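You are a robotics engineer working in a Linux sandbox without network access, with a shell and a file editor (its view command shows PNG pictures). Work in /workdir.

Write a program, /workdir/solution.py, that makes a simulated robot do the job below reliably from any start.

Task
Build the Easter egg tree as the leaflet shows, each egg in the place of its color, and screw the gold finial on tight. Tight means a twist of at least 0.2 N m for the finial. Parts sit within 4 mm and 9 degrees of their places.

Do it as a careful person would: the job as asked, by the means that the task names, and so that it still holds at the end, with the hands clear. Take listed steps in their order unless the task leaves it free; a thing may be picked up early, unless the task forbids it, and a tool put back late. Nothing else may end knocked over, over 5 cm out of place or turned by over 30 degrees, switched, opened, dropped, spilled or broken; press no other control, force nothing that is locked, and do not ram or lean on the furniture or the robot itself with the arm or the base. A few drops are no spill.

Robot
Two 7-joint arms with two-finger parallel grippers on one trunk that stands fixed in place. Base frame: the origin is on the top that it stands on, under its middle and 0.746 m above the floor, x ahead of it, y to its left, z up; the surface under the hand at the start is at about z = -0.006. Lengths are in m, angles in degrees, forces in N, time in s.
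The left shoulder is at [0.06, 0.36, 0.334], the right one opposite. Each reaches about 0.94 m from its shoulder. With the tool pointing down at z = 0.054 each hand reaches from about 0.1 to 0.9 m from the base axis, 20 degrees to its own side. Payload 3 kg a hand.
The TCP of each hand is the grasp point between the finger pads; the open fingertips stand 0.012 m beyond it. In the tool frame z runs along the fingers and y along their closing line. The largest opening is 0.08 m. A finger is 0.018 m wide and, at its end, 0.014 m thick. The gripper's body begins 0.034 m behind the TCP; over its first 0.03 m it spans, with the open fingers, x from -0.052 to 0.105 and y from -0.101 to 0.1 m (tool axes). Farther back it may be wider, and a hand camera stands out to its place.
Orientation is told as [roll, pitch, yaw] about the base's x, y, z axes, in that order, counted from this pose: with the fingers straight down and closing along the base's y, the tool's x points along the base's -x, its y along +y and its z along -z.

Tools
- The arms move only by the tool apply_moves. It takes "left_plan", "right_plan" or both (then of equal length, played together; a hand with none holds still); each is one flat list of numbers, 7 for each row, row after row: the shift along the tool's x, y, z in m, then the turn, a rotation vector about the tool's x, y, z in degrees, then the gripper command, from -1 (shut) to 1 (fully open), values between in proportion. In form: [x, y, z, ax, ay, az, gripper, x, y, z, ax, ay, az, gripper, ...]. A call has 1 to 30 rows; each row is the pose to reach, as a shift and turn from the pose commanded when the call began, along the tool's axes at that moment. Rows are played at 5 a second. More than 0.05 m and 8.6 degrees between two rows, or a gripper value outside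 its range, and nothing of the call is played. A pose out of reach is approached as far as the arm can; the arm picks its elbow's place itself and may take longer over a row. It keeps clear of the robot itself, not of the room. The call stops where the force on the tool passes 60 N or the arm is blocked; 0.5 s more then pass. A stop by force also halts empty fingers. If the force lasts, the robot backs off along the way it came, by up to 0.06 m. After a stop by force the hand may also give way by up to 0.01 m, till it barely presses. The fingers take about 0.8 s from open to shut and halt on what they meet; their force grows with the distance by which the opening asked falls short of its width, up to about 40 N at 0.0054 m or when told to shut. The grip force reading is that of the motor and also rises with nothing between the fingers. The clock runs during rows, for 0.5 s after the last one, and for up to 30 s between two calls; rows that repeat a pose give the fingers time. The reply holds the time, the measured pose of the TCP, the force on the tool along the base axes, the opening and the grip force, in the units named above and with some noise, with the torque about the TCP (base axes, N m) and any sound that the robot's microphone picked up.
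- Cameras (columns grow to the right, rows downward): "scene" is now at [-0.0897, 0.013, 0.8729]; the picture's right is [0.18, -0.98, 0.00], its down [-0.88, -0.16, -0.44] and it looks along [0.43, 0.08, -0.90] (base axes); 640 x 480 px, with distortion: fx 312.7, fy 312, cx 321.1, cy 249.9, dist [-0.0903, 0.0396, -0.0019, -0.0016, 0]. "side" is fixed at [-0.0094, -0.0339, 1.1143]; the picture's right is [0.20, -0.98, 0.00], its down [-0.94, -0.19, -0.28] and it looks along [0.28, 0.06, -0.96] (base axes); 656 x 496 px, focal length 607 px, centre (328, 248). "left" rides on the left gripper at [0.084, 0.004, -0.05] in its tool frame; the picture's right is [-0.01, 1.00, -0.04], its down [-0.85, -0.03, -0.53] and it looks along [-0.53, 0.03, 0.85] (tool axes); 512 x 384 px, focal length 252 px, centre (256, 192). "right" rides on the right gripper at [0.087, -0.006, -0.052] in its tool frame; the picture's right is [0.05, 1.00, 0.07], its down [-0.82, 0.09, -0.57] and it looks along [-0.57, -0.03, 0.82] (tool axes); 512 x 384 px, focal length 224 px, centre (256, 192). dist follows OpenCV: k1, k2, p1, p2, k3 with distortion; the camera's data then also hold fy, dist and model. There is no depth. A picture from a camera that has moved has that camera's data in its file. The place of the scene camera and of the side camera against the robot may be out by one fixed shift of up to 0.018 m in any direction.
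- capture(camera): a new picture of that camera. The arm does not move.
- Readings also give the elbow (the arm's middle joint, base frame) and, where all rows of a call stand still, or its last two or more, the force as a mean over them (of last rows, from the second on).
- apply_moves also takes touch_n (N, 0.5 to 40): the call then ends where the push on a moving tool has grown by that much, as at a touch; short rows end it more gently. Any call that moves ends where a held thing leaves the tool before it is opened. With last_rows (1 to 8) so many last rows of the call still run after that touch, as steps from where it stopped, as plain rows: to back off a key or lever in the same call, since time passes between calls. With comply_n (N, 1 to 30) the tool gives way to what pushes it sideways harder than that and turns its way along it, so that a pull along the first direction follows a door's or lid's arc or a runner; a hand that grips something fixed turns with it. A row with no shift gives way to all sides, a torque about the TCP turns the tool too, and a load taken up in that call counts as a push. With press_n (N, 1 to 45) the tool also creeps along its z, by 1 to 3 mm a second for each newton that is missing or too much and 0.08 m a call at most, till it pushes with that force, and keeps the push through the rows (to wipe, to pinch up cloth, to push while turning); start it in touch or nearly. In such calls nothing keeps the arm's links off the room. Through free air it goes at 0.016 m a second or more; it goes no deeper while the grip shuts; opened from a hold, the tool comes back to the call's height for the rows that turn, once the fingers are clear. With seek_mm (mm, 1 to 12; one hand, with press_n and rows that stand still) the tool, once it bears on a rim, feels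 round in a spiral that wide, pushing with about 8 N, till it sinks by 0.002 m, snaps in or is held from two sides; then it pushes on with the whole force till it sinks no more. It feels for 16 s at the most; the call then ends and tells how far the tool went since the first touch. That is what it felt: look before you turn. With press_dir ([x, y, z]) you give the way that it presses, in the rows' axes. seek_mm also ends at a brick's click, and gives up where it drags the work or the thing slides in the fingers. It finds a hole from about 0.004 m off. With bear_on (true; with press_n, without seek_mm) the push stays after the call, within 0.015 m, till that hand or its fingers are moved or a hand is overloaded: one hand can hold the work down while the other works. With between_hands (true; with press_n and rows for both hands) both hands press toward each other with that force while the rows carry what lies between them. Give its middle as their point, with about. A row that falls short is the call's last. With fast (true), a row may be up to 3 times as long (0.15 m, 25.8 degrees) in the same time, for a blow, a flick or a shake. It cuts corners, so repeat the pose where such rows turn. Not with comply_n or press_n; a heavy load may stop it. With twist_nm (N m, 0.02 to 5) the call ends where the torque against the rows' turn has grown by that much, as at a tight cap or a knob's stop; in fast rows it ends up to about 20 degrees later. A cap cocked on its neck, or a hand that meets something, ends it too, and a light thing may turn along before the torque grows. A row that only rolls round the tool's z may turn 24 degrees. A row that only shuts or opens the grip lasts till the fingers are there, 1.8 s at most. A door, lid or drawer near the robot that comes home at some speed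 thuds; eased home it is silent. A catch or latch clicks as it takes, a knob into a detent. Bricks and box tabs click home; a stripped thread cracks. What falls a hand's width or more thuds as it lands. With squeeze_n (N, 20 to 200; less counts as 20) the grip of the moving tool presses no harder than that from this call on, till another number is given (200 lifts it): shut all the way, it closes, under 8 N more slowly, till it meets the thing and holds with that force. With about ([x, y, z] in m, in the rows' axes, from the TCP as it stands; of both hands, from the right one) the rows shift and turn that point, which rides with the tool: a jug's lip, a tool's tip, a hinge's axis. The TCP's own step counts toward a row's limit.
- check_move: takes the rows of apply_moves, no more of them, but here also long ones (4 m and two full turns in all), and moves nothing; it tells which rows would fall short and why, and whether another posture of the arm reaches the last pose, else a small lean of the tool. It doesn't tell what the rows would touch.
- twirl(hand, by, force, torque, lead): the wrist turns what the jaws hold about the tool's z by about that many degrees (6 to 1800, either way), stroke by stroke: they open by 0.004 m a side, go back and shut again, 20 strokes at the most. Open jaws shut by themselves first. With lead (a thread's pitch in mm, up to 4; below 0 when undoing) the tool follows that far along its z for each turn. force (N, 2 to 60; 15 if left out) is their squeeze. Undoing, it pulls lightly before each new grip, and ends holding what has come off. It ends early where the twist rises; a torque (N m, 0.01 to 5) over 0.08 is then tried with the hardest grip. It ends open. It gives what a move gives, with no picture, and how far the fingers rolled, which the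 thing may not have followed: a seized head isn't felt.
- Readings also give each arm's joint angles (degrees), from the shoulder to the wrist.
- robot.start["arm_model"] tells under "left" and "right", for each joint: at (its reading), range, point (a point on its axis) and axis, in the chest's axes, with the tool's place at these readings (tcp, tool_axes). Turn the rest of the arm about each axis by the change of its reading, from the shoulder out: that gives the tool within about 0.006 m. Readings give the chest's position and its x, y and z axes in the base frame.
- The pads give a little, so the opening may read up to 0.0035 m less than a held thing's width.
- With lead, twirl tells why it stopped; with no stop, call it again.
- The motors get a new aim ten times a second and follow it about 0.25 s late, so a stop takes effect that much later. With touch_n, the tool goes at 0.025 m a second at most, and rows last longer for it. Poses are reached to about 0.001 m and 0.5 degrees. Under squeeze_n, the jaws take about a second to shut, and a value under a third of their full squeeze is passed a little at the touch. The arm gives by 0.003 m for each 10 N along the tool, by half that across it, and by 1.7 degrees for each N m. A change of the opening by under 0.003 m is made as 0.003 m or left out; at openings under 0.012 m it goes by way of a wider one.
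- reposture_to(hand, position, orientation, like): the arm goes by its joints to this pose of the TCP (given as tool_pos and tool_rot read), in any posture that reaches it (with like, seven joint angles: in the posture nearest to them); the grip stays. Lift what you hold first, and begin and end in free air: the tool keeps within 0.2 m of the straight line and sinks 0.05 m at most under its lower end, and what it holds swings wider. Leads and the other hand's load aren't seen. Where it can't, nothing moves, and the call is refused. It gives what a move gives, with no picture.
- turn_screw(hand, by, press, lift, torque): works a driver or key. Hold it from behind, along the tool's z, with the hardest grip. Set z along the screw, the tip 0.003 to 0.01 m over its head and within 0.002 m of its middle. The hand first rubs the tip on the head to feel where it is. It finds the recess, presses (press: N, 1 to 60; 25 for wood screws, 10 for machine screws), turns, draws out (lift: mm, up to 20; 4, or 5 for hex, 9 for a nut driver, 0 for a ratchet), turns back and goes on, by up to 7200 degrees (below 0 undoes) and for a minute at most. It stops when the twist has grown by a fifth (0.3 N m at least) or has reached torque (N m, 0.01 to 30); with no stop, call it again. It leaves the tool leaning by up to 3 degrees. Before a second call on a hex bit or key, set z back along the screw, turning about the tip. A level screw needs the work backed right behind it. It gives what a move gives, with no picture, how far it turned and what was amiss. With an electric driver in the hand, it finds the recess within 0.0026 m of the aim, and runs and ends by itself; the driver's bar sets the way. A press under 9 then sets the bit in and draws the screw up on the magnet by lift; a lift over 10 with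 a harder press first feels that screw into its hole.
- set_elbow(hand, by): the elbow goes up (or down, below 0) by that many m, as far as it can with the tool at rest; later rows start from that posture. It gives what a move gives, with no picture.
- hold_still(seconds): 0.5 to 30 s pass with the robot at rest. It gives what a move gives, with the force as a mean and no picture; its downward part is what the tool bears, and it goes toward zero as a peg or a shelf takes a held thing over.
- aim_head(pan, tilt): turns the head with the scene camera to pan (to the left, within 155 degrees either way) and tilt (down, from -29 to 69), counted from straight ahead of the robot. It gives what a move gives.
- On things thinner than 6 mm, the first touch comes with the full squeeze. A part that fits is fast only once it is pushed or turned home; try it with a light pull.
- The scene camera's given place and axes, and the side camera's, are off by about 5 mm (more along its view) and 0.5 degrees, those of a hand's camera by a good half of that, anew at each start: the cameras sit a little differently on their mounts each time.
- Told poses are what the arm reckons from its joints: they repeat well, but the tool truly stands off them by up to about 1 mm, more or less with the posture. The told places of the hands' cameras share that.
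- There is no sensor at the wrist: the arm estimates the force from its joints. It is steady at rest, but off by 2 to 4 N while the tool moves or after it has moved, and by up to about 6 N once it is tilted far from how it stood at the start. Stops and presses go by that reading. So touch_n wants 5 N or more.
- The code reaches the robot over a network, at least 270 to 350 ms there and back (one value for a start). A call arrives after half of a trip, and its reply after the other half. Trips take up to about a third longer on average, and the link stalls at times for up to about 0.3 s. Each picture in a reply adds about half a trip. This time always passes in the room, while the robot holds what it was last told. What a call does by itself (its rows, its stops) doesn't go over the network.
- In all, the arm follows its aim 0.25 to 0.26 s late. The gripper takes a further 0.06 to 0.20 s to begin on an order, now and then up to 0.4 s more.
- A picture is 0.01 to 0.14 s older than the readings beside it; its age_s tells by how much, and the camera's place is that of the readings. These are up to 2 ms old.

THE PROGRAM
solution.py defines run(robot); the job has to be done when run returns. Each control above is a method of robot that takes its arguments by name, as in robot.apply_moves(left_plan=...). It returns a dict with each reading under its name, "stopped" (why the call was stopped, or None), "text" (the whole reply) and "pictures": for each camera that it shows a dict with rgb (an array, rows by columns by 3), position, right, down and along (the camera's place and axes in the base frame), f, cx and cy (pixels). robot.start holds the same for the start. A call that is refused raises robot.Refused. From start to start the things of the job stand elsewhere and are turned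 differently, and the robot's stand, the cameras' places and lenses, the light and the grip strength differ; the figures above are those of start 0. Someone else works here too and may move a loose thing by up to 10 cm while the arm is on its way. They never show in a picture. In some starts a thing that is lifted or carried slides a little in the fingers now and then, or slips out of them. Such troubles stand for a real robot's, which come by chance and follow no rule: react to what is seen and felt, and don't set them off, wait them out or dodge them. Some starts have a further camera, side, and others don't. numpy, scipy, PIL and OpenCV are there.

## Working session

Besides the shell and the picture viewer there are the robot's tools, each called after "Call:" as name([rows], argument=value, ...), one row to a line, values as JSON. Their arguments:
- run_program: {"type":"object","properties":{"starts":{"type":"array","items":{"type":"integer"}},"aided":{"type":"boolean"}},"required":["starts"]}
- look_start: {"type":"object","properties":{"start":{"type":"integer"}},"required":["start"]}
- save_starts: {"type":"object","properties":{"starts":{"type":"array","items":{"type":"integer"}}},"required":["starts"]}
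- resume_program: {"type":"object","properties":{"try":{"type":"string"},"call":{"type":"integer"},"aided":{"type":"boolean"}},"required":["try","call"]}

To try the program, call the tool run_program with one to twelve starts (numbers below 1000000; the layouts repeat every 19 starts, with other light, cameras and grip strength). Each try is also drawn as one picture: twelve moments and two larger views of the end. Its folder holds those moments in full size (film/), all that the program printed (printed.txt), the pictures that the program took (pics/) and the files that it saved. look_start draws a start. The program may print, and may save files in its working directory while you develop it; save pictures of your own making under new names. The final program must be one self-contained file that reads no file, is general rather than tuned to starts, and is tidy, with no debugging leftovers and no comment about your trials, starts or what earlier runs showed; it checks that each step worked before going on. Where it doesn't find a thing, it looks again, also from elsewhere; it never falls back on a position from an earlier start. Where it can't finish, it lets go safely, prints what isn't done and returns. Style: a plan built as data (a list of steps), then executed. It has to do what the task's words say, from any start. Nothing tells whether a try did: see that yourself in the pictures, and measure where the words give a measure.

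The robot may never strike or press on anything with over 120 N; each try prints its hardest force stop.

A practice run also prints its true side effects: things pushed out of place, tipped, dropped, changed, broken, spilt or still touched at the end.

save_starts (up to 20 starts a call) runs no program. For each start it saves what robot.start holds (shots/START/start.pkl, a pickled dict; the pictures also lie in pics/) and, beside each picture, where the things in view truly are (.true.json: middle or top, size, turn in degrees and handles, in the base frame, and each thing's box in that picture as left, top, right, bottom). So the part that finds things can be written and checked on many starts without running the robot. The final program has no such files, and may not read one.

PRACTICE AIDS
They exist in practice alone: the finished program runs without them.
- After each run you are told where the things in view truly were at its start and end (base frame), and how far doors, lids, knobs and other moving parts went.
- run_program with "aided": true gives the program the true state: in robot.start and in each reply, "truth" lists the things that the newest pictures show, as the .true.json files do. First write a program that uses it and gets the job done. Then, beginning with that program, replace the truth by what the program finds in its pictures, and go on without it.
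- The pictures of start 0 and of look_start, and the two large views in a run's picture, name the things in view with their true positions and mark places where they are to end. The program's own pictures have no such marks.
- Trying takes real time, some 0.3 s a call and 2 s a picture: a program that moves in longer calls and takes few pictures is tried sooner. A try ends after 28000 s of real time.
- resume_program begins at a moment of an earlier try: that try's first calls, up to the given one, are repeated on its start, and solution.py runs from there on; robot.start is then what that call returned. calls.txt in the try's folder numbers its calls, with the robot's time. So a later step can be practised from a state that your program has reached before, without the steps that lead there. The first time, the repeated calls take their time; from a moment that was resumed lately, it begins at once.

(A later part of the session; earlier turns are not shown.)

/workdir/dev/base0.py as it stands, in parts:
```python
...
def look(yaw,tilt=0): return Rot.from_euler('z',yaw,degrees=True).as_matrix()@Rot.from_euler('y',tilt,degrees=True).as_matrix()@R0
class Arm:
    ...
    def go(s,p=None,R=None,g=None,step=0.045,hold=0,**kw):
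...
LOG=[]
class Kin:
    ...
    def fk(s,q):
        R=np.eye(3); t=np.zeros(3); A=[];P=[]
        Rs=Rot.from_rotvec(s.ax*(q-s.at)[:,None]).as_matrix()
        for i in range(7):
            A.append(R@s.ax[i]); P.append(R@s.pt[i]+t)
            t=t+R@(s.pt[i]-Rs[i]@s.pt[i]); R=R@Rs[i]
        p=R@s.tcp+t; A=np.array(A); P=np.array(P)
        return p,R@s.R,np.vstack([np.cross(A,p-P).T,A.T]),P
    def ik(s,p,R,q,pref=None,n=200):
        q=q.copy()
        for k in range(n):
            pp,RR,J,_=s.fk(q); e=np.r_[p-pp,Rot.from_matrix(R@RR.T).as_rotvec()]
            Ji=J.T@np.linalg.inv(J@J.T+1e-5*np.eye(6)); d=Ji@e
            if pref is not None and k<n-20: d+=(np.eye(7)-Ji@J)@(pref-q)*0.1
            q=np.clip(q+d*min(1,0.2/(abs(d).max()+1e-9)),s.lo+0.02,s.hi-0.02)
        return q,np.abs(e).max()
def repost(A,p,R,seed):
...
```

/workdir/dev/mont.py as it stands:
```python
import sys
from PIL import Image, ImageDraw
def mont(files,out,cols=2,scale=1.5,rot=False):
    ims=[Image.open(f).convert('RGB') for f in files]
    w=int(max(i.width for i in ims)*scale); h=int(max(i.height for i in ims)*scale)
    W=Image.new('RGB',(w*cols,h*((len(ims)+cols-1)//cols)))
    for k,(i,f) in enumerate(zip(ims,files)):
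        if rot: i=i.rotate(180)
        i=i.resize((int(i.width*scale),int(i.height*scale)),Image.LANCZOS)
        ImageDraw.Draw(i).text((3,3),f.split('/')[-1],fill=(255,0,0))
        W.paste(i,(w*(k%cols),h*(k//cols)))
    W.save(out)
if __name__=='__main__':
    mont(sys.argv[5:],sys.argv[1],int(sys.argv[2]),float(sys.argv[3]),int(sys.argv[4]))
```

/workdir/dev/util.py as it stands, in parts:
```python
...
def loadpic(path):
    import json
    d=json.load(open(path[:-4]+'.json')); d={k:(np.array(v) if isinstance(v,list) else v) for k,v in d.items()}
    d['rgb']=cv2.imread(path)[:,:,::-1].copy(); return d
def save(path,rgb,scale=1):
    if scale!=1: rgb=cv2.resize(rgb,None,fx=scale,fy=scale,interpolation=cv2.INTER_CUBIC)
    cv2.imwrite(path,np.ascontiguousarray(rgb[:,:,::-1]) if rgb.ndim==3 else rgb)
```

Call:
run_program(starts=[0], aided=true)

```text
start 0: the program ran to its end; ended at 115 s after 72 calls; force stops 0; side effects: none; picture: runs/004_start0/film.png
truly, at the start (base frame, m): longest branch middle [0.361, 0.333, 0.024], turned 86.0 degrees; spacer bead middle [0.472, -0.049, 0.016], turned -168.0 degrees; pink peg egg middle [0.499, 0.13, 0.024], turned 79.0 degrees; blue peg egg middle [0.437, -0.224, 0.024], turned -119.0 degrees; long branch middle [0.488, 0.333, 0.024], turned 80.0 degrees; spacer bead middle [0.218, 0.259, 0.016], turned -115.0 degrees; yellow peg egg middle [0.269, 0.018, 0.024], turned 102.0 degrees; green peg egg middle [0.446, -0.298, 0.024], turned 145.0 degrees; short branch middle [0.275, 0.324, 0.024], turned 80.0 degrees; spacer bead middle [0.17, 0.17, 0.008], turned 75.0 degrees; blue peg egg middle [0.36, -0.131, 0.024], turned -44.0 degrees; pink peg egg middle [0.572, -0.314, 0.009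], turned 101.0 degrees; shortest branch middle [0.421, 0.334, 0.024], turned 102.0 degrees; spacer bead middle [0.144, -0.044, 0.008], turned 6.0 degrees; green peg egg middle [0.522, -0.203, 0.024], turned -56.0 degrees; yellow peg egg middle [0.348, -0.3, 0.024], turned -141.0 degrees
truly, at the end (base frame, m): longest branch middle [0.361, 0.333, 0.024], turned 86.0 degrees; spacer bead middle [0.472, -0.049, 0.016], turned -168.0 degrees; pink peg egg middle [0.499, 0.13, 0.024], turned 79.0 degrees; blue peg egg middle [0.437, -0.224, 0.024], turned -119.0 degrees; long branch middle [0.488, 0.333, 0.024], turned 80.0 degrees; spacer bead middle [0.218, 0.259, 0.016], turned -115.0 degrees; yellow peg egg middle [0.269, 0.018, 0.024], turned 102.0 degrees; green peg egg middle [0.446, -0.298, 0.024], turned 145.0 degrees; short branch middle [0.275, 0.324, 0.024], turned 80.0 degrees; spacer bead middle [0.17, 0.17, 0.008], turned 75.0 degrees; blue peg egg middle [0.36, -0.131, 0.024], turned -44.0 degrees; pink peg egg middle [0.572, -0.314, 0.009], turned 101.0 degrees; shortest branch middle [0.421, 0.334, 0.024], turned 102.0 degrees; spacer bead middle [0.144, -0.044, 0.008], turned 6.0 degrees; green peg egg middle [0.522, -0.203, 0.024], turned -56.0 degrees; yellow peg egg middle [0.348, -0.3, 0.024], turned -141.0 degrees
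   3.9  39.3 -38.9] 2.8e-16 got [49.1, -27.6, 5.6, 168.2, 4.2, 39.4, -39.2] err [-0.3 -0.1  0. ] None []
[0.098, -0.032, 0.013] 0 {'stopped': None, 'right hand would fall short': "row 2 (row 2: the arm would meet the robot's body; short by 0.05 m and 0.0 degrees; no clear posture reaches the last pose from here; it does with the tool turned by [11.0, 11.0, 0.0] degrees about the base axes)", 'pictures': {}}
[0.098, -0.032, 0.013] 45 {'stopped': None, 'right hand would fall short': "row 2 (row 2: the arm would meet the robot's body; short by 0.051 m and 0.0 degrees; no clear posture reaches the last pose from here; it does with the tool turned by [0.0, 15.0, 0.0] degrees about the base axes)", 'pictures': {}}
[0.098, -0.032, 0.013] 90 {'stopped': None, 'right hand would fall short': "row 2 (row 2: the arm would meet the robot's body; short by 0.094 m and 0.0 degrees; no clear posture reaches the last pose from here; it does with the tool turned by [0.0, 30.0, 0.0] degrees about the base axes)", 'pictures': {}}
[0.098, -0.032, 0.013] 135 {'stopped': None, 'every row is in reach': '', 'pictures': {}}
[0.098, -0.032, 0.013] 180 {'stopped': None, 'every row is in reach': '', 'pictures': {}}
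[0.17, 0.288, 0.024] 0 {'stopped': None, 'right hand would fall short': 'row 1, 2 (row 1: the arm would meet the other arm; short by 0.049 m and 11.0 degrees; no clear posture reaches the last pose from here)', 'pictures': {}}
[0.17, 0.288, 0.024] 45 {'stopped': None, 'right hand would fall short': 'row 1, 2 (row 1: the arm would meet the other arm; short by 0.05 m and 6.0 degrees; no clear posture reaches the last pose from here)', 'pictures': {}}
[0.17, 0.288, 0.024] 90 {'stopped': None, 'right hand would fall short': 'row 1, 2 (row 1: the arm would meet the other arm; short by 0.049 m and 0.0 degrees; no clear posture reaches the last pose from here)', 'pictures': {}}
[0.17, 0.288, 0.024] 135 {'stopped': None, 'right hand would fall short': 'row 1, 2 (row 1: the arm would meet the other arm; short by 0.049 m and 5.0 degrees; no clear posture reaches the last pose from here; it does with the tool turned by [21.0, 21.0, 0.0] degrees about the base axes)', 'pictures': {}}
[0.17, 0.288, 0.024] 180 {'stopped': None, 'right hand would fall short': 'row 1, 2 (row 1: the arm would meet the other arm; short by 0.049 m and 11.0 degrees; no clear posture reaches the last pose from here; it does with the tool turned by [21.0, 21.0, 0.0] degrees about the base axes)', 'pictures': {}}
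```

```bash
cd /workdir; D=runs/004_start0; grep -v "^\[0\." $D/printed.txt | grep -v "go.*None" | cut -c1-260 | grep -v "^real" | head -50; grep real $D/printed.txt | tail -4; grep "right t" $D/printed.txt | cut -c1-130; ls $D/pics/*.png | tr '\n' ' '; python3 dev/mont.py view/a.png 3 1.2 1 $(ls $D/pics/*.png | grep -v 000_ | head -9)
```

```text
['Refused', 'start']
left t 43.3 go [ 0.4    0.58  -0.005] err [ 0.1  1.2 11.4] [-0.4  0.1 -0. ] F [-2.0, -0.6, 2.0] w 0.0799 q [-30.9, 24.0, -1.1, 151.2, 4.3, 4.9, -36.2] stopped in row 17 (left hand): the force on the tool changed by as much as was asked; the commanded pose now 
TILT 0 [0.4001, 0.5812, 0.0064] [0.08, -0.32, -0.02]
left t 53.0 go [ 0.4    0.58  -0.005] err [ 0.6  0.5 14.1] [-0.05 -0.1  -0.09] F [-2.2, -1.2, 0.8] w 0.0799 q [-24.4, 28.7, -4.0, 133.5, -16.6, 45.8, -13.8] stopped in row 16 (left hand): the force on the tool changed by as much as was asked; the commanded pos
TILT 30 [0.4006, 0.5805, 0.0091] [0.2, -0.32, -0.07]
left t 62.2 go [ 0.4    0.58  -0.005] err [ 0.   0.5 14.1] [-0.16  0.1  -0.14] F [0.2, -1.3, -0.2] w 0.0799 q [-21.6, 35.8, -3.9, 122.4, -17.2, 64.6, -12.0] stopped in row 17 (left hand): the force on the tool changed by as much as was asked; the commanded pos
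TILT 45 [0.4, 0.5805, 0.0091] [0.14, -0.07, -0.12]
left t 70.9 go [ 0.4    0.58  -0.005] err [-0.1  0.7 21.6] [-0.1 -0.1 -0. ] F [-2.9, -1.1, -1.6] w 0.0799 q [-16.4, 43.9, -7.1, 111.1, -16.0, 82.4, -13.2] stopped in row 14 (left hand): the force on the tool changed by as much as was asked; the commanded pose 
TILT 60 [0.3999, 0.5807, 0.0166] [-0.07, -0.22, -0.12]
left t 78.5 go [ 0.4    0.58  -0.005] err [-0.4  0.7 32.5] [-0.01  0.   -0.03] F [0.5, 0.0, -3.9] w 0.0799 q [-14.8, 49.0, -7.7, 103.7, -16.5, 94.5, -14.0] stopped in row 9 (left hand): the force on the tool changed by as much as was asked; the commanded pose 
TILT 70 [0.3996, 0.5807, 0.0275] [-0.02, 0.25, -0.05]
left t 85.3 go [ 0.4    0.58  -0.005] err [-0.4 -0.1 42.4] [ 0.   -0.1   0.02] F [-0.4, 0.4, 0.4] w 0.0799 q [-11.5, 54.8, -10.5, 96.7, -16.1, 105.3, -16.2] stopped in row 7 (left hand): the force on the tool changed by as much as was asked; the commanded pose
TILT 80 [0.3996, 0.5799, 0.0374] [0.11, -0.14, -0.03]
left t 96.4 go [ 0.55   0.58  -0.005] err [ 0.3 -0.7 13.5] [0.1 0.1 0. ] F [-1.9, -0.3, 2.4] w 0.0799 q [-44.5, 37.1, 22.0, 134.7, 25.4, -8.4, -54.5] stopped in row 16 (left hand): the force on the tool changed by as much as was asked; the commanded pose now l
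TILT -20 [0.5503, 0.5793, 0.0085] [-0.08, -0.15, 0.0]
left t 106.2 go [ 0.55   0.58  -0.005] err [ 0.6 -0.6 14.1] [0.1 0.1 0. ] F [-3.3, 0.6, 3.1] w 0.0799 q [-56.3, 42.8, 26.5, 138.3, -3.2, -21.7, -36.9] stopped in row 16 (left hand): the force on the tool changed by as much as was asked; the commanded pose now 
TILT -30 [0.5506, 0.5794, 0.0091] [-0.09, -0.14, 0.0]
real 0.6569585800170898
real 2.114575147628784
real 0.46046018600463867
repost t 111.1 real 1.5 want [ 49.3 -27.6   5.4 168.3   3.9  39.3 -38.9] 2.8e-16 got [49.1, -27.6, 5.6, 168.2, 4.2, 39.4, -39.2] err [-0.3 -0.1  0. ] None []
right t 23.9 go [ 0.3996 -0.0998  0.4   ] err [ 0.   0.  -0.1] [-0.01 -0.    0.05] F [-2.2, -1.0, -2.2] w 0.0799 q [8.4, -33.3, 9.
right t 25.7 go [ 0.3996 -0.0998  0.4   ] err [ 0.   0.  -0.1] [-0.01 -0.    0.05] F [-2.2, -1.0, -2.0] w 0.0599 q [8.4, -33.2, 9.
right t 27.7 go [ 0.3996 -0.0998  0.4   ] err [ 0.   0.  -0.1] [-0.01 -0.    0.05] F [-2.1, -0.9, -2.3] w 0.04 q [8.4, -33.2, 9.9,
right t 29.4 go [ 0.3996 -0.0998  0.4   ] err [ 0.   0.  -0.2] [-0.01 -0.    0.05] F [-2.1, -0.8, -2.1] w 0.02 q [8.4, -33.2, 9.9,
right t 31.4 go [ 0.3996 -0.0998  0.4   ] err [ 0.   0.  -0.2] [-0.01 -0.    0.05] F [-2.1, -0.9, -2.3] w 0.0 q [8.4, -33.2, 9.9, 
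runs/004_start0/pics/000_left.png runs/004_start0/pics/000_right.png runs/004_start0/pics/000_scene.png runs/004_start0/pics/000_side.png runs/004_start0/pics/005_left.png runs/004_start0/pics/007_left.png runs/004_start0/pics/010_left.png runs/004_start0/pics/013_left.png runs/004_start0/pics/015_right.png runs/004_start0/pics/017_right.png runs/004_start0/pics/020_right.png runs/004_start0/pics/022_right.png runs/004_start0/pics/024_right.png runs/004_start0/pics/031_left.png runs/004_start0/pics/037_left.png runs/004_start0/pics/044_left.png runs/004_start0/pics/050_left.png runs/004_start0/pics/057_left.png runs/004_start0/pics/063_left.png runs/004_start0/pics/070_left.png runs/004_start0/pics/076_left.png 
```

View /workdir/view/a.png

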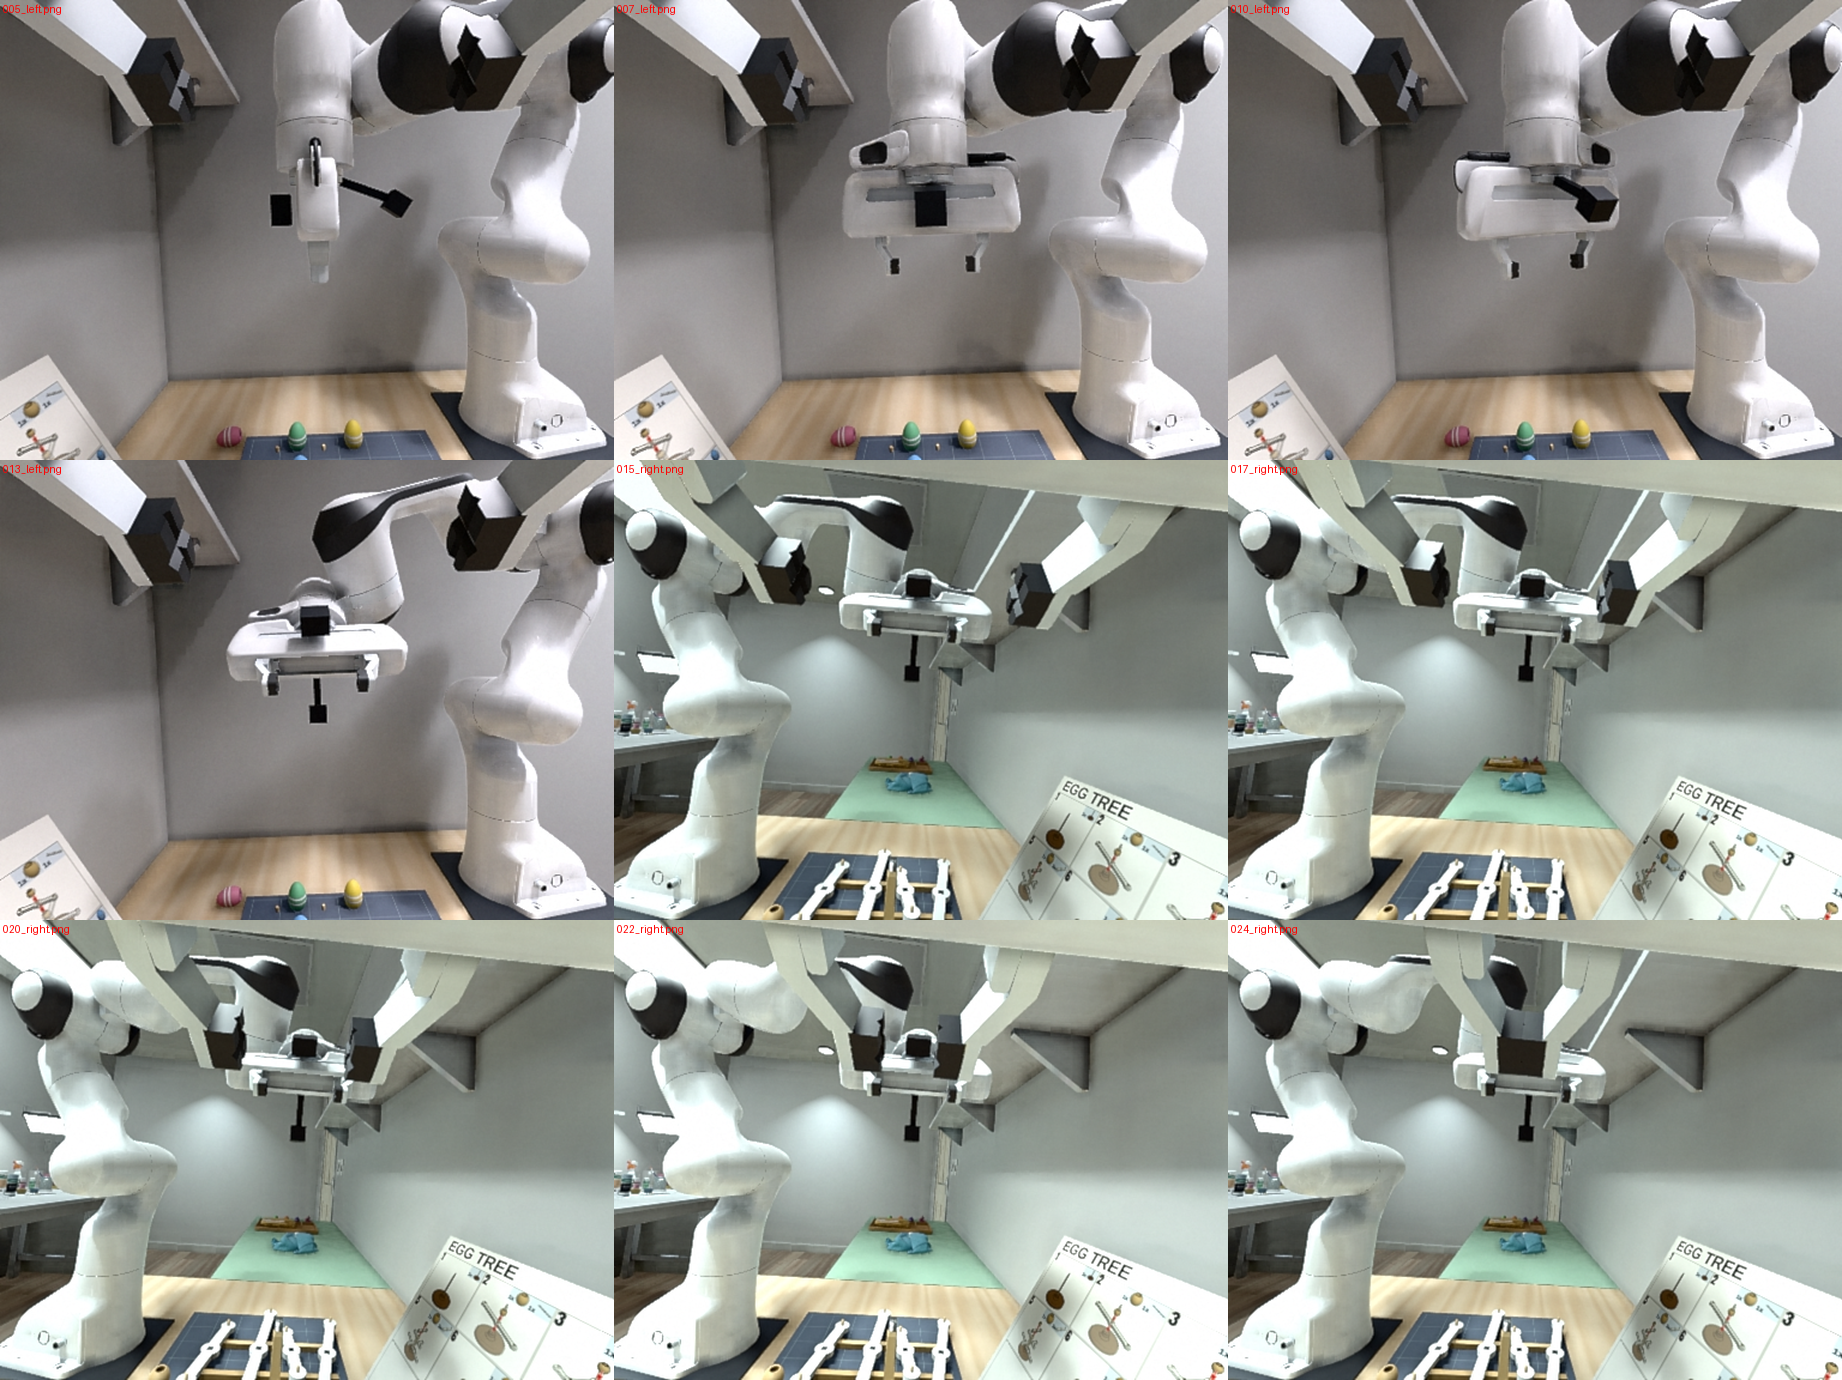

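```bash
cd /workdir; grep "^repost" runs/004_start0/printed.txt | cut -c1-200 | head -8
python3 -c "
from dev.util import *
D='runs/004_start0/pics/'
r=loadpic(D+'015_right.png'); l=loadpic(D+'005_left.png')
def un(x,y,col,row): return 511-(x-614*col)/1.2, 383-(y-460*row)/1.2
def onx(p,uv,x):
    d=ray(p,*uv); return p['position']+d*(x-p['position'][0])/d[0]
def ony(p,uv,y):
    d=ray(p,*uv); return p['position']+d*(y-p['position'][1])/d[1]
a=onx(r,un(1089,1090,1,2),0.77); print('bracket bottom',a, onx(r,un(1089,1036,1,2),0.77), ony(r,un(1011,1031,1,2),a[1]))
a=onx(l,un(113,145,0,0),0.79); print('bracket bottom',a, ony(l,un(238,104,0,0),-0.53),ony(l,un(197,103,0,0),a[1]))
"
cat dev/base0.py > solution.py; cat >> solution.py <<'EOF'
def campose(A,target,yaw,tilt,dist,spin=0):
    R=look(yaw,tilt); c=np.array([0.085,0,-0.05]); a=np.array([-0.55,0,0.835])
    R=R@Rot.from_rotvec(a*spin,degrees=True).as_matrix()
    return np.array(target)-R@(c+a*dist),R
def auto(A,p,R):
    K=Kin(A.robot.start,A.name); best=None
    for q5 in (0,-60,60):
      for q7 in (-150,-60,30,100):
        seed=np.radians([30,0,0,140,q5,50,q7]); q,e=K.ik(np.array(p),R,seed,seed,n=80)
        m=min((q-K.lo).min(),(K.hi-q).min()); el=K.fk(q)[3][3]
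        c=e*1e3+max(0,0.3-m)*5+abs(q[2])+abs(q[4])*0.3+max(0,abs(el[1])-0.36)*20
        if best is None or c<best[0]: best=(c,q)
    return repost(A,p,R,np.degrees(best[1]))
def view(A,tag,*a,**k):
    if auto(A,*campose(A,*a,**k)): shot(A,tag)
def shot(A,tag):
    r=A.robot.capture(camera=A.name); LOG.append((tag,A.name,r['pictures'][A.name],{k:v for k,v in A.last.items() if k!='pictures'},r.get('truth')))
def run(robot):
    L=Arm(robot,'left'); R=Arm(robot,'right')
    def park(A): auto(A,[0.42,0.36 if A is L else -0.33,0.38],look(0))
    park(L); park(R)
    for A in (L,R):
        T=[0.6,0.08,0.07]
        for yaw,tilt,d,spin in [(0,0,0.36,0),(0,-20,0.42,0),(60,10,0.36,0),(100,20,0.38,0),(0,25,0.36,0),(-60,10,0.36,0),(-90,20,0.38,0)]:
            view(A,'cal',T,yaw,tilt,d,spin)
        park(A)
    top=[0.407,0.082,0.2]
    for yaw in (0,-60,-120):
        view(L,'post',top,yaw,0,0.13)
    view(L,'post',top,-90,-40,0.2)
    L.go(campose(L,top,-90,-40,0.11)[0]); shot(L,'post')
    L.go(campose(L,[0.407,0.082,0.12],-90,-40,0.15)[0]); shot(L,'post')
    L.go(L.p+[0,0.03,0.15]); park(L)
    for yaw in (60,120):
        view(R,'post',top,yaw,0,0.13)
    auto(R,[0.3,-0.1,0.3],look(60))
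    for tag,T,yaws in [('finial',[0.232,-0.055,0.017],(0,60,130)),('bead',[0.472,-0.049,0.016],(80,100)),('egg',[0.36,-0.131,0.024],(0,60,130))]:
        for yaw in yaws: view(R,tag,T,yaw,-5,0.125)
        R.go(R.p+[0,0,0.08])
    auto(L,[0.40,0.17,0.40],look(-90,-58))
    for tag,T,yaw in [('egg',[0.36,-0.131,0.021],60),('bead',[0.472,-0.049,0.017],90)]:
        auto(R,np.array(T)+[0,0,0.12],look(yaw)); R.go(T,g=0.3,step=0.02); shot(R,tag+'_open'); R.go(g=-1,hold=2,squeeze_n=20); shot(R,tag+'_shut')
        R.go(R.p+[0,0,0.28]); shot(R,tag+'_held')
        auto(R,[0.40,0.05,0.36],look(90,-85)); shot(L,tag+'_under'); shot(R,tag+'_held')
        auto(R,[0.40,0.03,0.36],look(90,0)); shot(L,tag+'_side'); shot(R,tag+'_held')
        auto(R,np.array(T)+[0,0,0.28],look(yaw)); R.go(np.array(T)+[0,0,0.001],step=0.02); R.go(g=0.3); R.go(R.p+[0,0,0.12],g=1)
    park(R); park(L)
    T=np.array([0.361,0.333,0.019])+0.07*np.array([np.cos(np.radians(86)),np.sin(np.radians(86)),0])
    for yaw in (0,-50,-94,-130): view(L,'branch',[0.38,0.333,0.024],yaw,0,0.17)
    auto(L,T+[0,0,0.1],look(-94)); L.go(T,g=0,step=0.02); shot(L,'branch_open'); L.go(g=-1,hold=2); L.go(L.p+[0,0,0.25]); shot(L,'branch_held')
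    auto(L,[0.42,0.2,0.42],look(-90,-20)); auto(R,[0.40,-0.06,0.40],look(90,-80)); shot(R,'branch_under'); shot(L,'branch_held')
    park(R); auto(L,T+[0,0,0.2],look(-94)); L.go(T+[0,0,0.001],step=0.02); L.go(g=0); L.go(L.p+[0,0,0.2])
    pickle.dump(LOG,open('log.pkl','wb'))
EOF
```

```text
repost t 1.8 real 0.8 want [  3.4 -28.    4.9 143.9   2.6  64.    6.6] 1.1e-16 got [4.7, -28.0, 3.6, 144.1, 2.0, 63.8, 7.3] err [-0.5  0.1  0.1] None []
repost t 3.7 real 0.9 want [ 21.  -27.3   9.8 143.1   5.   63.9  27.5] 1.4e-16 got [19.8, -27.5, 10.9, 143.2, 5.5, 63.9, 27.1] err [-0.3  0.2  0.5] None []
repost t 7.3 real 1.7 want [   6.1  -37.3    8.4  146.9   64.2   70.1 -100.7] 1.1e-16 got [6.2, -37.1, 8.3, 146.8, 64.2, 70.0, -101.0] err [ 0.6 -0.5 -0.3] None []
repost t 11.0 real 1.5 want [ 26.2 -27.    5.  143.2   2.5  63.8 -60.4] 8.3e-17 got [27.0, -26.9, 4.3, 143.1, 2.2, 63.9, -60.1] err [-0.2 -0.2  0.1] None []
repost t 16.1 real 2.1 want [ 26.2 -27.    5.  143.2   2.5  63.8  89.5] 3.3e-16 got [23.7, -27.1, 7.4, 143.1, 3.5, 63.9, 88.9] err [-0.2 -0.2  0. ] None []
repost t 22.3 real 2.7 want [   8.2  -33.3    9.9  151.8   74.1   65.3 -110.2] 2.2e-16 got [8.4, -33.3, 9.9, 151.7, 74.0, 65.1, -110.0] err [-0.4  0.2  0. ] None []
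repost t 35.5 real 1.5 want [  3.4 -28.    4.9 143.9   2.6  64.    6.6] 1.1e-16 got [3.2, -27.8, 5.2, 143.7, 2.5, 64.2, 6.7] err [ 0.4 -0.4  0.1] None []
repost t 37.6 real 1.0 want [-31.4  -3.9  -1.5 155.4  -0.2  28.6 -32.7] 3.3e-16 got [-29.0, -3.9, -4.1, 155.2, 0.1, 28.9, -33.1] err [-0.1 -0.1  0.2] None []
bracket bottom [0.77       0.35689132 0.55317166] [0.77       0.36222928 0.67585882] [0.59568134 0.35689132 0.66676155]
bracket bottom [ 0.79       -0.37578858  0.55710736] [ 0.57833195 -0.53        0.68010089] [ 0.62101819 -0.37578858  0.62927301]
```

Call:
run_program(starts=[0], aided=true)

```text
start 0: the program ran to its end; ended at 211 s after 124 calls; force stops 1, the hardest at 60 N; side effects: none; picture: runs/005_start0/film.png
truly, at the start (base frame, m): longest branch middle [0.361, 0.333, 0.024], turned 86.0 degrees; spacer bead middle [0.472, -0.049, 0.016], turned -168.0 degrees; pink peg egg middle [0.499, 0.13, 0.024], turned 79.0 degrees; blue peg egg middle [0.437, -0.224, 0.024], turned -119.0 degrees; long branch middle [0.488, 0.333, 0.024], turned 80.0 degrees; spacer bead middle [0.218, 0.259, 0.016], turned -115.0 degrees; yellow peg egg middle [0.269, 0.018, 0.024], turned 102.0 degrees; green peg egg middle [0.446, -0.298, 0.024], turned 145.0 degrees; short branch middle [0.275, 0.324, 0.024], turned 80.0 degrees; spacer bead middle [0.17, 0.17, 0.008], turned 75.0 degrees; blue peg egg middle [0.36, -0.131, 0.024], turned -44.0 degrees; pink peg egg middle [0.572, -0.314, 0.009], turned 101.0 degrees; shortest branch middle [0.421, 0.334, 0.024], turned 102.0 degrees; spacer bead middle [0.144, -0.044, 0.008], turned 6.0 degrees; green peg egg middle [0.522, -0.203, 0.024], turned -56.0 degrees; yellow peg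 egg middle [0.348, -0.3, 0.024], turned -141.0 degrees
truly, at the end (base frame, m): longest branch middle [0.362, 0.333, 0.024], turned 85.0 degrees; spacer bead middle [0.507, -0.007, 0.016], turned -168.0 degrees; pink peg egg middle [0.499, 0.13, 0.024], turned 79.0 degrees; blue peg egg middle [0.437, -0.224, 0.024], turned -119.0 degrees; long branch middle [0.488, 0.333, 0.024], turned 80.0 degrees; spacer bead middle [0.218, 0.259, 0.016], turned -115.0 degrees; yellow peg egg middle [0.269, 0.018, 0.024], turned 102.0 degrees; green peg egg middle [0.446, -0.298, 0.024], turned 145.0 degrees; short branch middle [0.275, 0.324, 0.024], turned 80.0 degrees; spacer bead middle [0.17, 0.17, 0.008], turned 75.0 degrees; blue peg egg middle [0.359, -0.132, 0.024], turned -44.0 degrees; pink peg egg middle [0.572, -0.314, 0.009], turned 101.0 degrees; shortest branch middle [0.431, 0.337, 0.024], turned 107.0 degrees; spacer bead middle [0.144, -0.044, 0.008], turned 6.0 degrees; green peg egg middle [0.522, -0.203, 0.024], turned -56.0 degrees; yellow peg egg middle [0.348, -0.3, 0.024], turned -141.0 degrees
r [-0.1  0.1 -0. ] None ['stops so far: 1']
repost t 178.4 real 1.3 want [  4.5  -9.4  -1.3 170.4  -0.7  19.  -90.2] 1.2e-16 got [5.4, -9.2, -2.4, 170.3, -0.7, 19.0, -90.2] err [ 0.4  0.  -0.3] None ['stops so far: 1']
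repost t 181.0 real 1.2 want [  -1.5   -8.7    6.   169.5    2.7   19.2 -128.2] 3.9e-16 got [-0.6, -8.5, 4.8, 169.4, 2.8, 19.2, -128.6] err [ 0.3  0.7 -0.4] None ['stops so far: 1']
repost t 183.3 real 1.1 want [ -18.3  -12.3   12.8  172.4    8.    19.8 -107.3] 3.3e-16 got [-19.0, -12.2, 13.7, 172.4, 8.8, 19.7, -107.8] err [-0.2  0.4 -0.3] None ['stops so far: 1']
left t 185.4 go [0.3659 0.4028 0.019 ] err [ 0.4 -1.1  9. ] [-0.1 -0.   0.2] F [-2.1, 0.6, 4.9] w 0.04 q [-10.7, 13.8, -2.7, 168.2, -20.2, -2.4, -87.2] stopped in row 5 (left hand): the force on the tool passed its limit at 60 N (the readings are from after the stop); the commanded pose is now the measured one []
left t 187.7 go [0.3663 0.4017 0.028 ] err [ 0.   1.1 -1.1] [ 0.5 -0.1  0. ] F [-3.2, 0.5, -0.6] w 0.017 q [-11.6, 14.0, -1.9, 167.9, -20.1, -1.7, -87.5] None []
left t 189.9 go [0.3663 0.4017 0.278 ] err [ 0.7  0.8 -0.5] [0.3 0.2 0. ] F [-1.7, -2.4, 0.0] w 0.017 q [-18.8, -41.4, 11.5, 164.0, 8.9, 57.2, -109.1] None []
repost t 192.4 real 1.9 want [  3.6 -34.4   9.8 140.2  26.6  71.4 -86.2] 1.2e-16 got [3.5, -34.5, 9.8, 140.3, 26.8, 71.4, -86.2] err [-0.5  0.1 -0.1] None ['stops so far: 2, the hardest at 60 N']
repost t 196.7 real 3.9 want [  30.   -26.7   -7.6  153.6   93.3   63.5 -126.5] 3.2e-16 got [28.4, -26.6, -6.3, 153.7, 93.7, 64.2, -126.9] err [ 0.  -0.6 -0.7] None ['stops so far: 2, the hardest at 60 N']
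repost t 202.0 real 4.2 want [  2.5 -35.5   1.9 145.2   1.2  70.3   3.6] 1.7e-16 got [2.2, -35.5, 2.1, 145.4, 1.3, 70.0, 3.3] err [ 0.1 -0.3 -0.6] None ['stops so far: 2, the hardest at 60 N']
repost t 204.1 real 2.1 want [  -6.7  -33.8   -1.5  169.3   -1.2   44.4 -101.1] 2.4e-16 got [-5.5, -33.8, -3.0, 169.2, -2.5, 44.7, -100.4] err [-0.3  0.5  0.5] None ['stops so far: 2, the hardest at 60 N']
left t 207.0 go [0.3659 0.4028 0.02  ] err [ 1.1 -0.1  2.6] [-0.2 -0.1  0. ] F [-4.5, 5.5, 11.5] w 0.017 q [-8.3, 15.1, 1.7, 168.2, 5.3, -3.2, -106.1] None []
left t 208.8 go [0.3659 0.4028 0.02  ] err [ 1.2 -0.2  2.5] [-0.2 -0.1  0. ] F [-1.8, 2.0, 2.2] w 0.04 q [-8.0, 15.1, 1.4, 168.2, 5.2, -3.2, -105.9] None []
left t 210.7 go [0.3659 0.4028 0.22  ] err [-0.1 -0.3 -1.1] [-0.2 -0.1  0. ] F [-3.0, -0.8, -0.7] w 0.04 q [-4.2, -33.8, -4.5, 169.3, -3.4, 44.5, -99.6] None []
```

```bash
cd /workdir; D=runs/005_start0; grep -E "REFUSED|^right t" $D/printed.txt | sed 's/q \[[^]]*\]//' | cut -c1-220; python3 -c "
from dev.util import *
L=pickle.load(open('$D/log.pkl','rb'))
print([(i,l[0],l[1][0]) for i,l in enumerate(L)])
for i,l in enumerate(L):
    b=[t['centre'] for t in l[4] if t['name']=='spacer bead' and t['centre'][0]>0.4]
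    if i==0 or b!=pb: print(i,b)
    pb=b
def grid(ix,cols,out):
    ims=[cv2.putText(np.ascontiguousarray(L[i][2]['rgb'][::-1,::-1]),f'{i} {L[i][0]}',(5,375),0,0.6,(255,0,0),2) for i in ix]
    while len(ims)%cols: ims.append(ims[0]*0)
    save(out,np.vstack([np.hstack(ims[k:k+cols]) for k in range(0,len(ims),cols)]))
grid([i for i,l in enumerate(L) if l[0] in ('post','finial','egg_open','egg_shut','egg_under','egg_side','branch_under')][:16],4,'view/a.png')
"
```

```text
REFUSED it found no way there; nothing moved
REFUSED it found no way there; nothing moved
REFUSED it found no way there; nothing moved
REFUSED it found no way there; nothing moved
REFUSED it found no way there; nothing moved
REFUSED it found no way there; nothing moved
right t 80.2 go [ 0.2247 -0.0465  0.1527] err [ 0.4 -0.3  0.1] [-0.19 -0.2   0.1 ] F [0.2, 0.1, -1.9] w 0.0799  None []
right t 86.5 go [ 0.4706 -0.0377  0.1513] err [-1.2  0.3  0.2] [0.11 0.   0.1 ] F [-0.3, -0.7, -1.6] w 0.0799  None []
right t 99.4 go [ 0.3527 -0.1224  0.1595] err [ 0.3 -0.2  0.6] [0.11 0.1  0.1 ] F [1.1, -0.9, -1.8] w 0.0799  None []
right t 108.5 go [ 0.36  -0.131  0.021] err [ 0.3  0.4 -0.4] [0. 0. 0.] F [-0.7, 0.2, 0.1] w 0.0522  None []
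right t 111.7 go [ 0.36  -0.131  0.021] err [ 0.   0.4 -0.2] [ 0.   0.  -0.1] F [-0.6, 0.3, -0.3] w 0.0303  None []
right t 114.4 go [ 0.36  -0.131  0.301] err [-1.  -1.2 -0.3] [0. 0. 0.] F [-0.9, -0.5, -1.4] w 0.0303  None []
right t 131.0 go [ 0.36  -0.131  0.022] err [-1.3 -0.3 -0.4] [-0.2  0.2  0. ] F [-0.1, -0.9, -1.5] w 0.0303  None []
right t 132.3 go [ 0.36  -0.131  0.022] err [-1.4 -0.3 -0.4] [-0.2  0.3  0. ] F [-0.1, -0.6, -1.1] w 0.0525  None []
right t 133.7 go [ 0.36  -0.131  0.142] err [-1.2  0.3 -0.5] [-0.2  0.1 -0.1] F [0.7, -1.1, -0.5] w 0.0799  None []
right t 137.8 go [ 0.472 -0.049  0.017] err [ 0.1  0.2 -0.1] [0.  0.3 0.1] F [-0.2, -1.7, 0.1] w 0.0522  None []
right t 141.8 go [ 0.472 -0.049  0.017] err [ 0.  -0.1 -0.3] [0.  0.3 0.2] F [-0.3, -1.9, 0.1] w 0.0  None []
right t 144.7 go [ 0.472 -0.049  0.297] err [-0.9  0.8  0.6] [0.  0.3 0.2] F [0.6, -0.1, 0.3] w 0.0  None []
right t 160.5 go [ 0.472 -0.049  0.018] err [ 0.1 -0.6 -0. ] [0. 0. 0.] F [0.9, -1.2, 1.2] w 0.0  None []
right t 162.1 go [ 0.472 -0.049  0.018] err [-0.1 -0.5  0.2] [0. 0. 0.] F [0.9, -1.3, 1.3] w 0.0514  None []
right t 163.7 go [ 0.472 -0.049  0.138] err [-0.1 -0.1  0.6] [0. 0. 0.] F [0.7, -1.0, -1.7] w 0.0795  None []
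[(0, 'cal', 'l'), (1, 'cal', 'l'), (2, 'cal', 'l'), (3, 'cal', 'l'), (4, 'cal', 'l'), (5, 'cal', 'l'), (6, 'cal', 'l'), (7, 'cal', 'r'), (8, 'post', 'l'), (9, 'post', 'l'), (10, 'post', 'l'), (11, 'post', 'l'), (12, 'post', 'l'), (13, 'post', 'l'), (14, 'post', 'r'), (15, 'post', 'r'), (16, 'finial', 'r'), (17, 'finial', 'r'), (18, 'finial', 'r'), (19, 'bead', 'r'), (20, 'bead', 'r'), (21, 'egg', 'r'), (22, 'egg', 'r'), (23, 'egg', 'r'), (24, 'egg_open', 'r'), (25, 'egg_shut', 'r'), (26, 'egg_held', 'r'), (27, 'egg_under', 'l'), (28, 'egg_held', 'r'), (29, 'egg_side', 'l'), (30, 'egg_held', 'r'), (31, 'bead_open', 'r'), (32, 'bead_shut', 'r'), (33, 'bead_held', 'r'), (34, 'bead_under', 'l'), (35, 'bead_held', 'r'), (36, 'bead_side', 'l'), (37, 'bead_held', 'r'), (38, 'branch', 'l'), (39, 'branch', 'l'), (40, 'branch', 'l'), (41, 'branch', 'l'), (42, 'branch_open', 'l'), (43, 'branch_held', 'l'), (44, 'branch_under', 'r'), (45, 'branch_held', 'l')]
0 [[0.472, -0.049, 0.016]]
19 [[0.507, -0.007, 0.016]]
```

View /workdir/view/a.png

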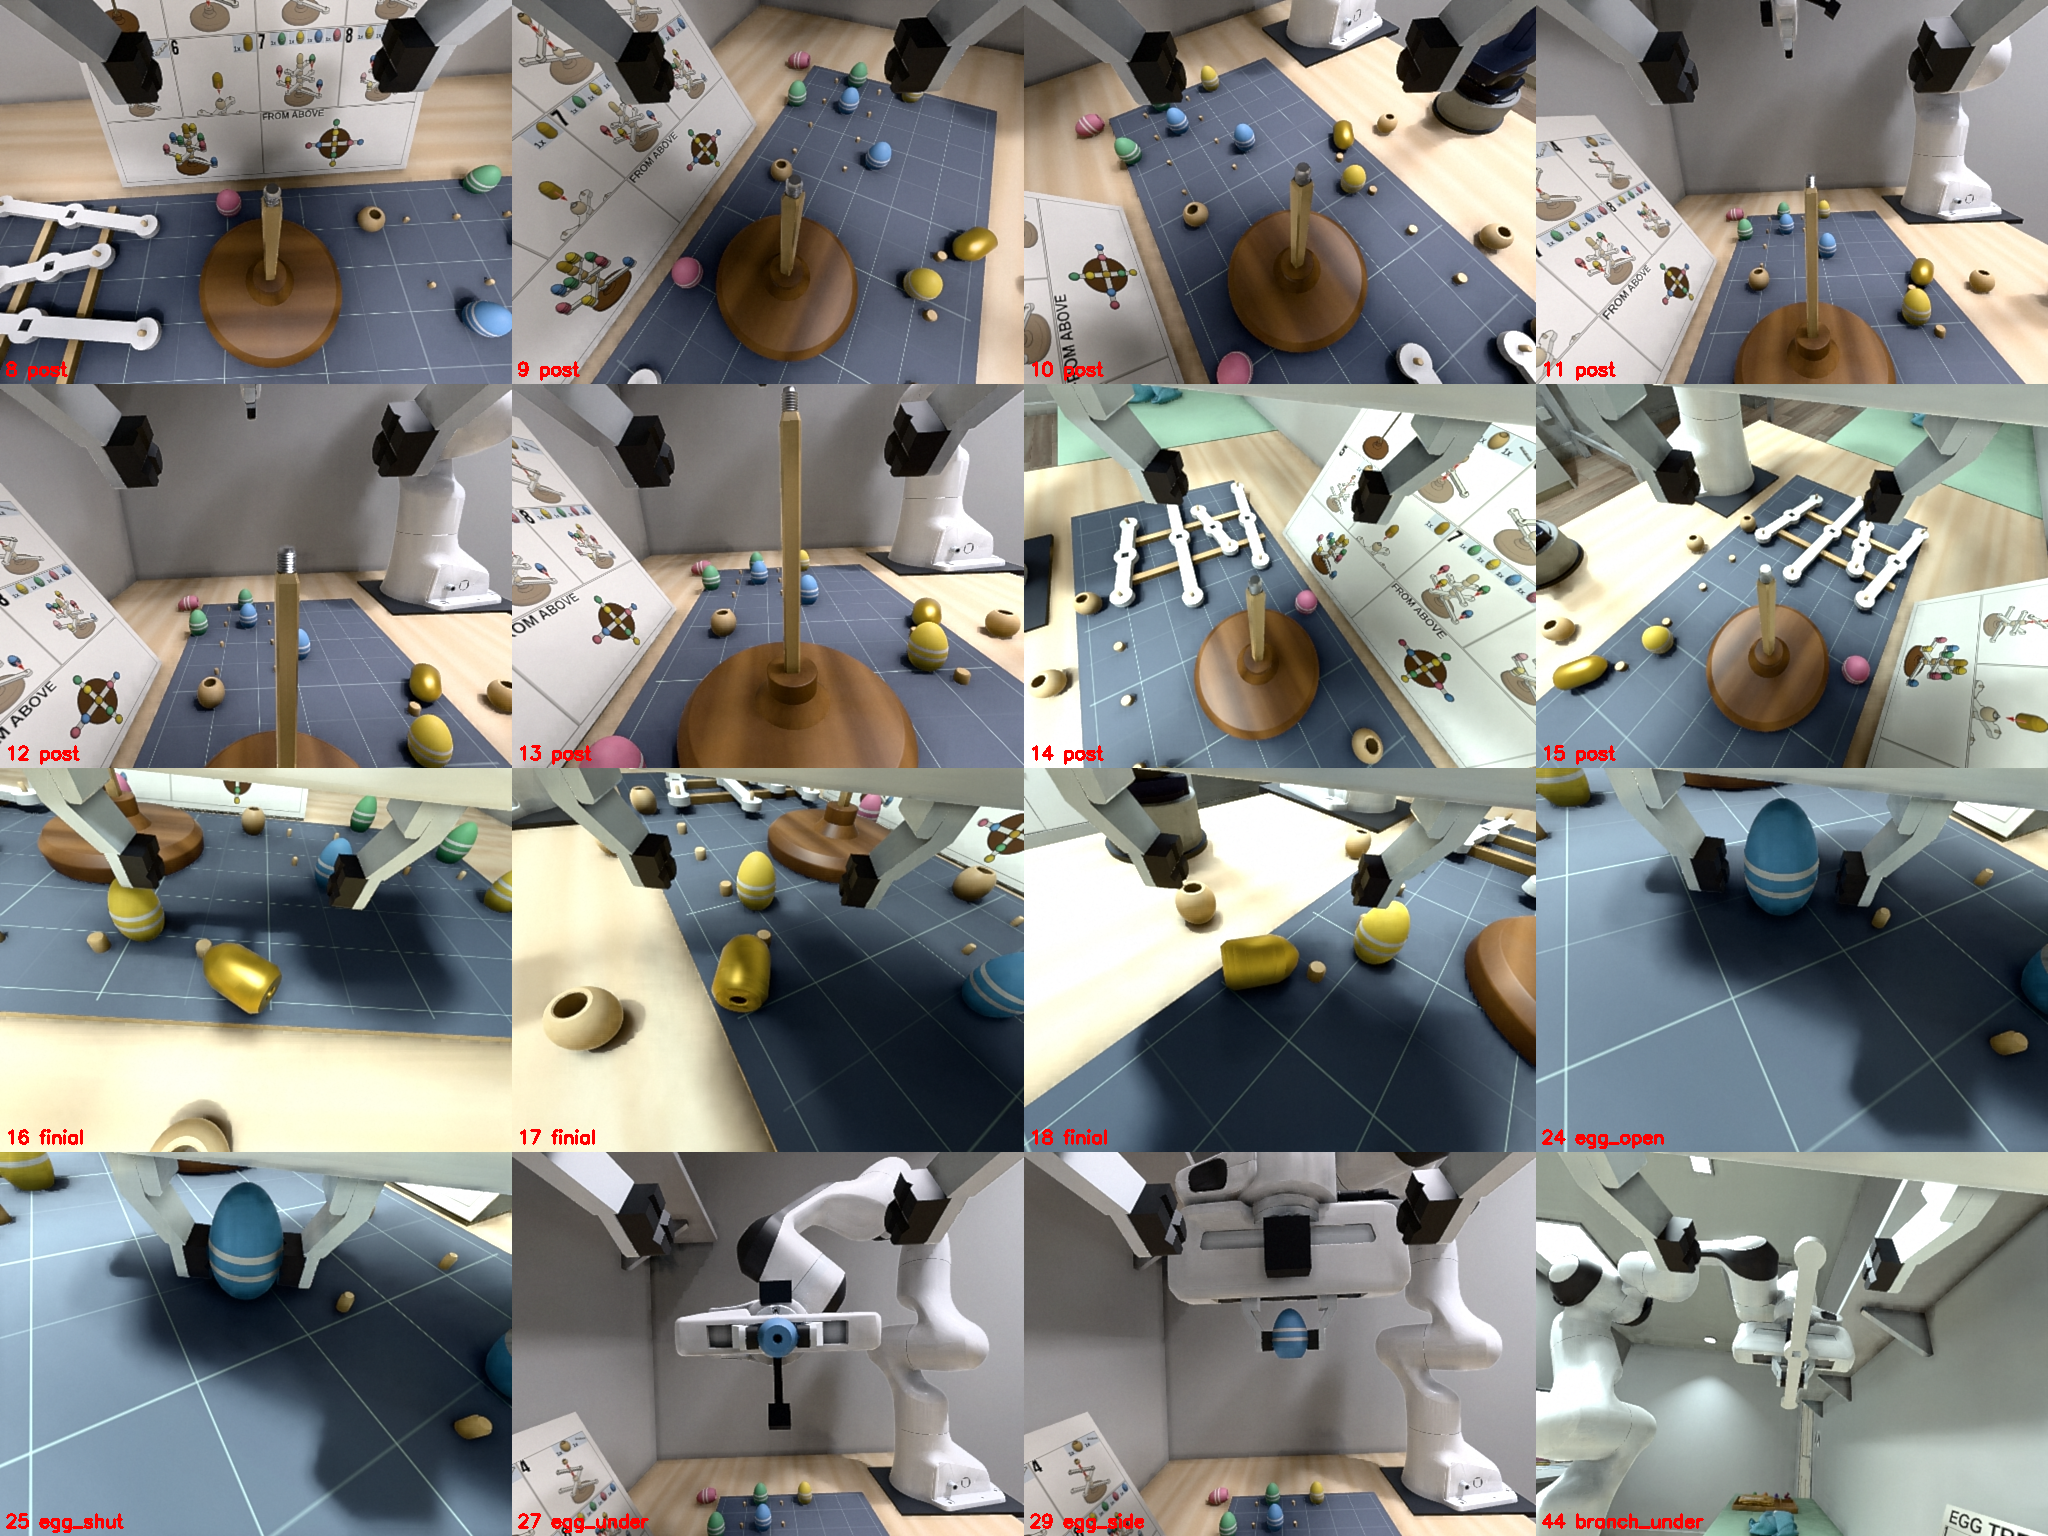

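```bash
cd /workdir; D=runs/005_start0; sed -n 8,19p $D/printed.txt | sed 's/got.*err/err/' | cut -c1-150; cat > /tmp/t.py <<'EOF'
import sys; sys.path.insert(0,'/workdir')
exec(open('/workdir/runs/005_start0/solution.py').read())
st=pickle.load(open('/workdir/shots/0/start.pkl','rb'))
class Rb: start=st
def repost(A,p,R,q): print(np.round(p,3),np.round(q))
A=Arm(Rb,'right')
for yaw,tilt,d,spin in [(0,0,0.36,0),(0,-20,0.42,0),(60,10,0.36,0),(100,20,0.38,0),(0,25,0.36,0),(-60,10,0.36,0),(-90,20,0.38,0)]:
    auto(A,*campose(A,[0.6,0.08,0.07],yaw,tilt,d))
EOF
python3 /tmp/t.py
```

```text
repost t 19.0 real 1.9 want [24.2 26.9 -0.6 76.9 10.1 99.2 23.2] 1.5e-16 err [0.3 0.4 0.1] None []
repost t 22.1 real 1.3 want [ 25.9   5.4  -0.5 109.6  -5.9  73.3 -32.4] 1.6e-16 err [ 0.2 -0.3  0.2] None []
repost t 24.3 real 0.9 want [ 28.7  13.6   2.3  95.3 -17.8  82.2 -54.8] 1.1e-16 err [ 0.  -0.2  0.3] None []
repost t 26.8 real 1.2 want [  0.4 -35.7  -0.3 145.4  -0.2  70.3   0.2] 1.2e-16 err [ 134.1 -140.    12.3] stopped (left hand): the arm was blocked; t
REFUSED it found no way there; nothing moved
repost t 30.4 real 1.7 want [ 47.9  -5.   11.4 132.1 -23.2  44.8  74.9] 1.5e-16 err [-0.2  0.  -0.3] None ['stops so far: 1']
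REFUSED it found no way there; nothing moved
REFUSED it found no way there; nothing moved
REFUSED it found no way there; nothing moved
REFUSED it found no way there; nothing moved
REFUSED it found no way there; nothing moved
repost t 36.5 real 1.5 want [  2.5 -35.5   1.9 145.2   1.2  70.3   3.6] 1.7e-16 err [-0.3 -0.2  0.3] None ['stops so far: 1']
[0.487 0.08  0.321] [ 46.  12.  -1. 105.   0.  63.  46.]
[0.36  0.08  0.303] [ 48.  -5.  11. 132. -23.  45.  75.]
[0.566 0.021 0.336] [ 39.  21.  -1.  88.  -3.  81. -21.]
[0.604 0.055 0.364] [ 42.  33.   1.  66. -17.  92. -56.]
[0.603 0.08  0.345] [ 31.  53.   9.  35.   9. 112.  39.]
[0.566 0.139 0.336] [43. 28. -1. 79. 11. 71. 99.]
[0.6   0.105 0.364] [ 58.  24. -26.  87.  30.  62. 113.]
```

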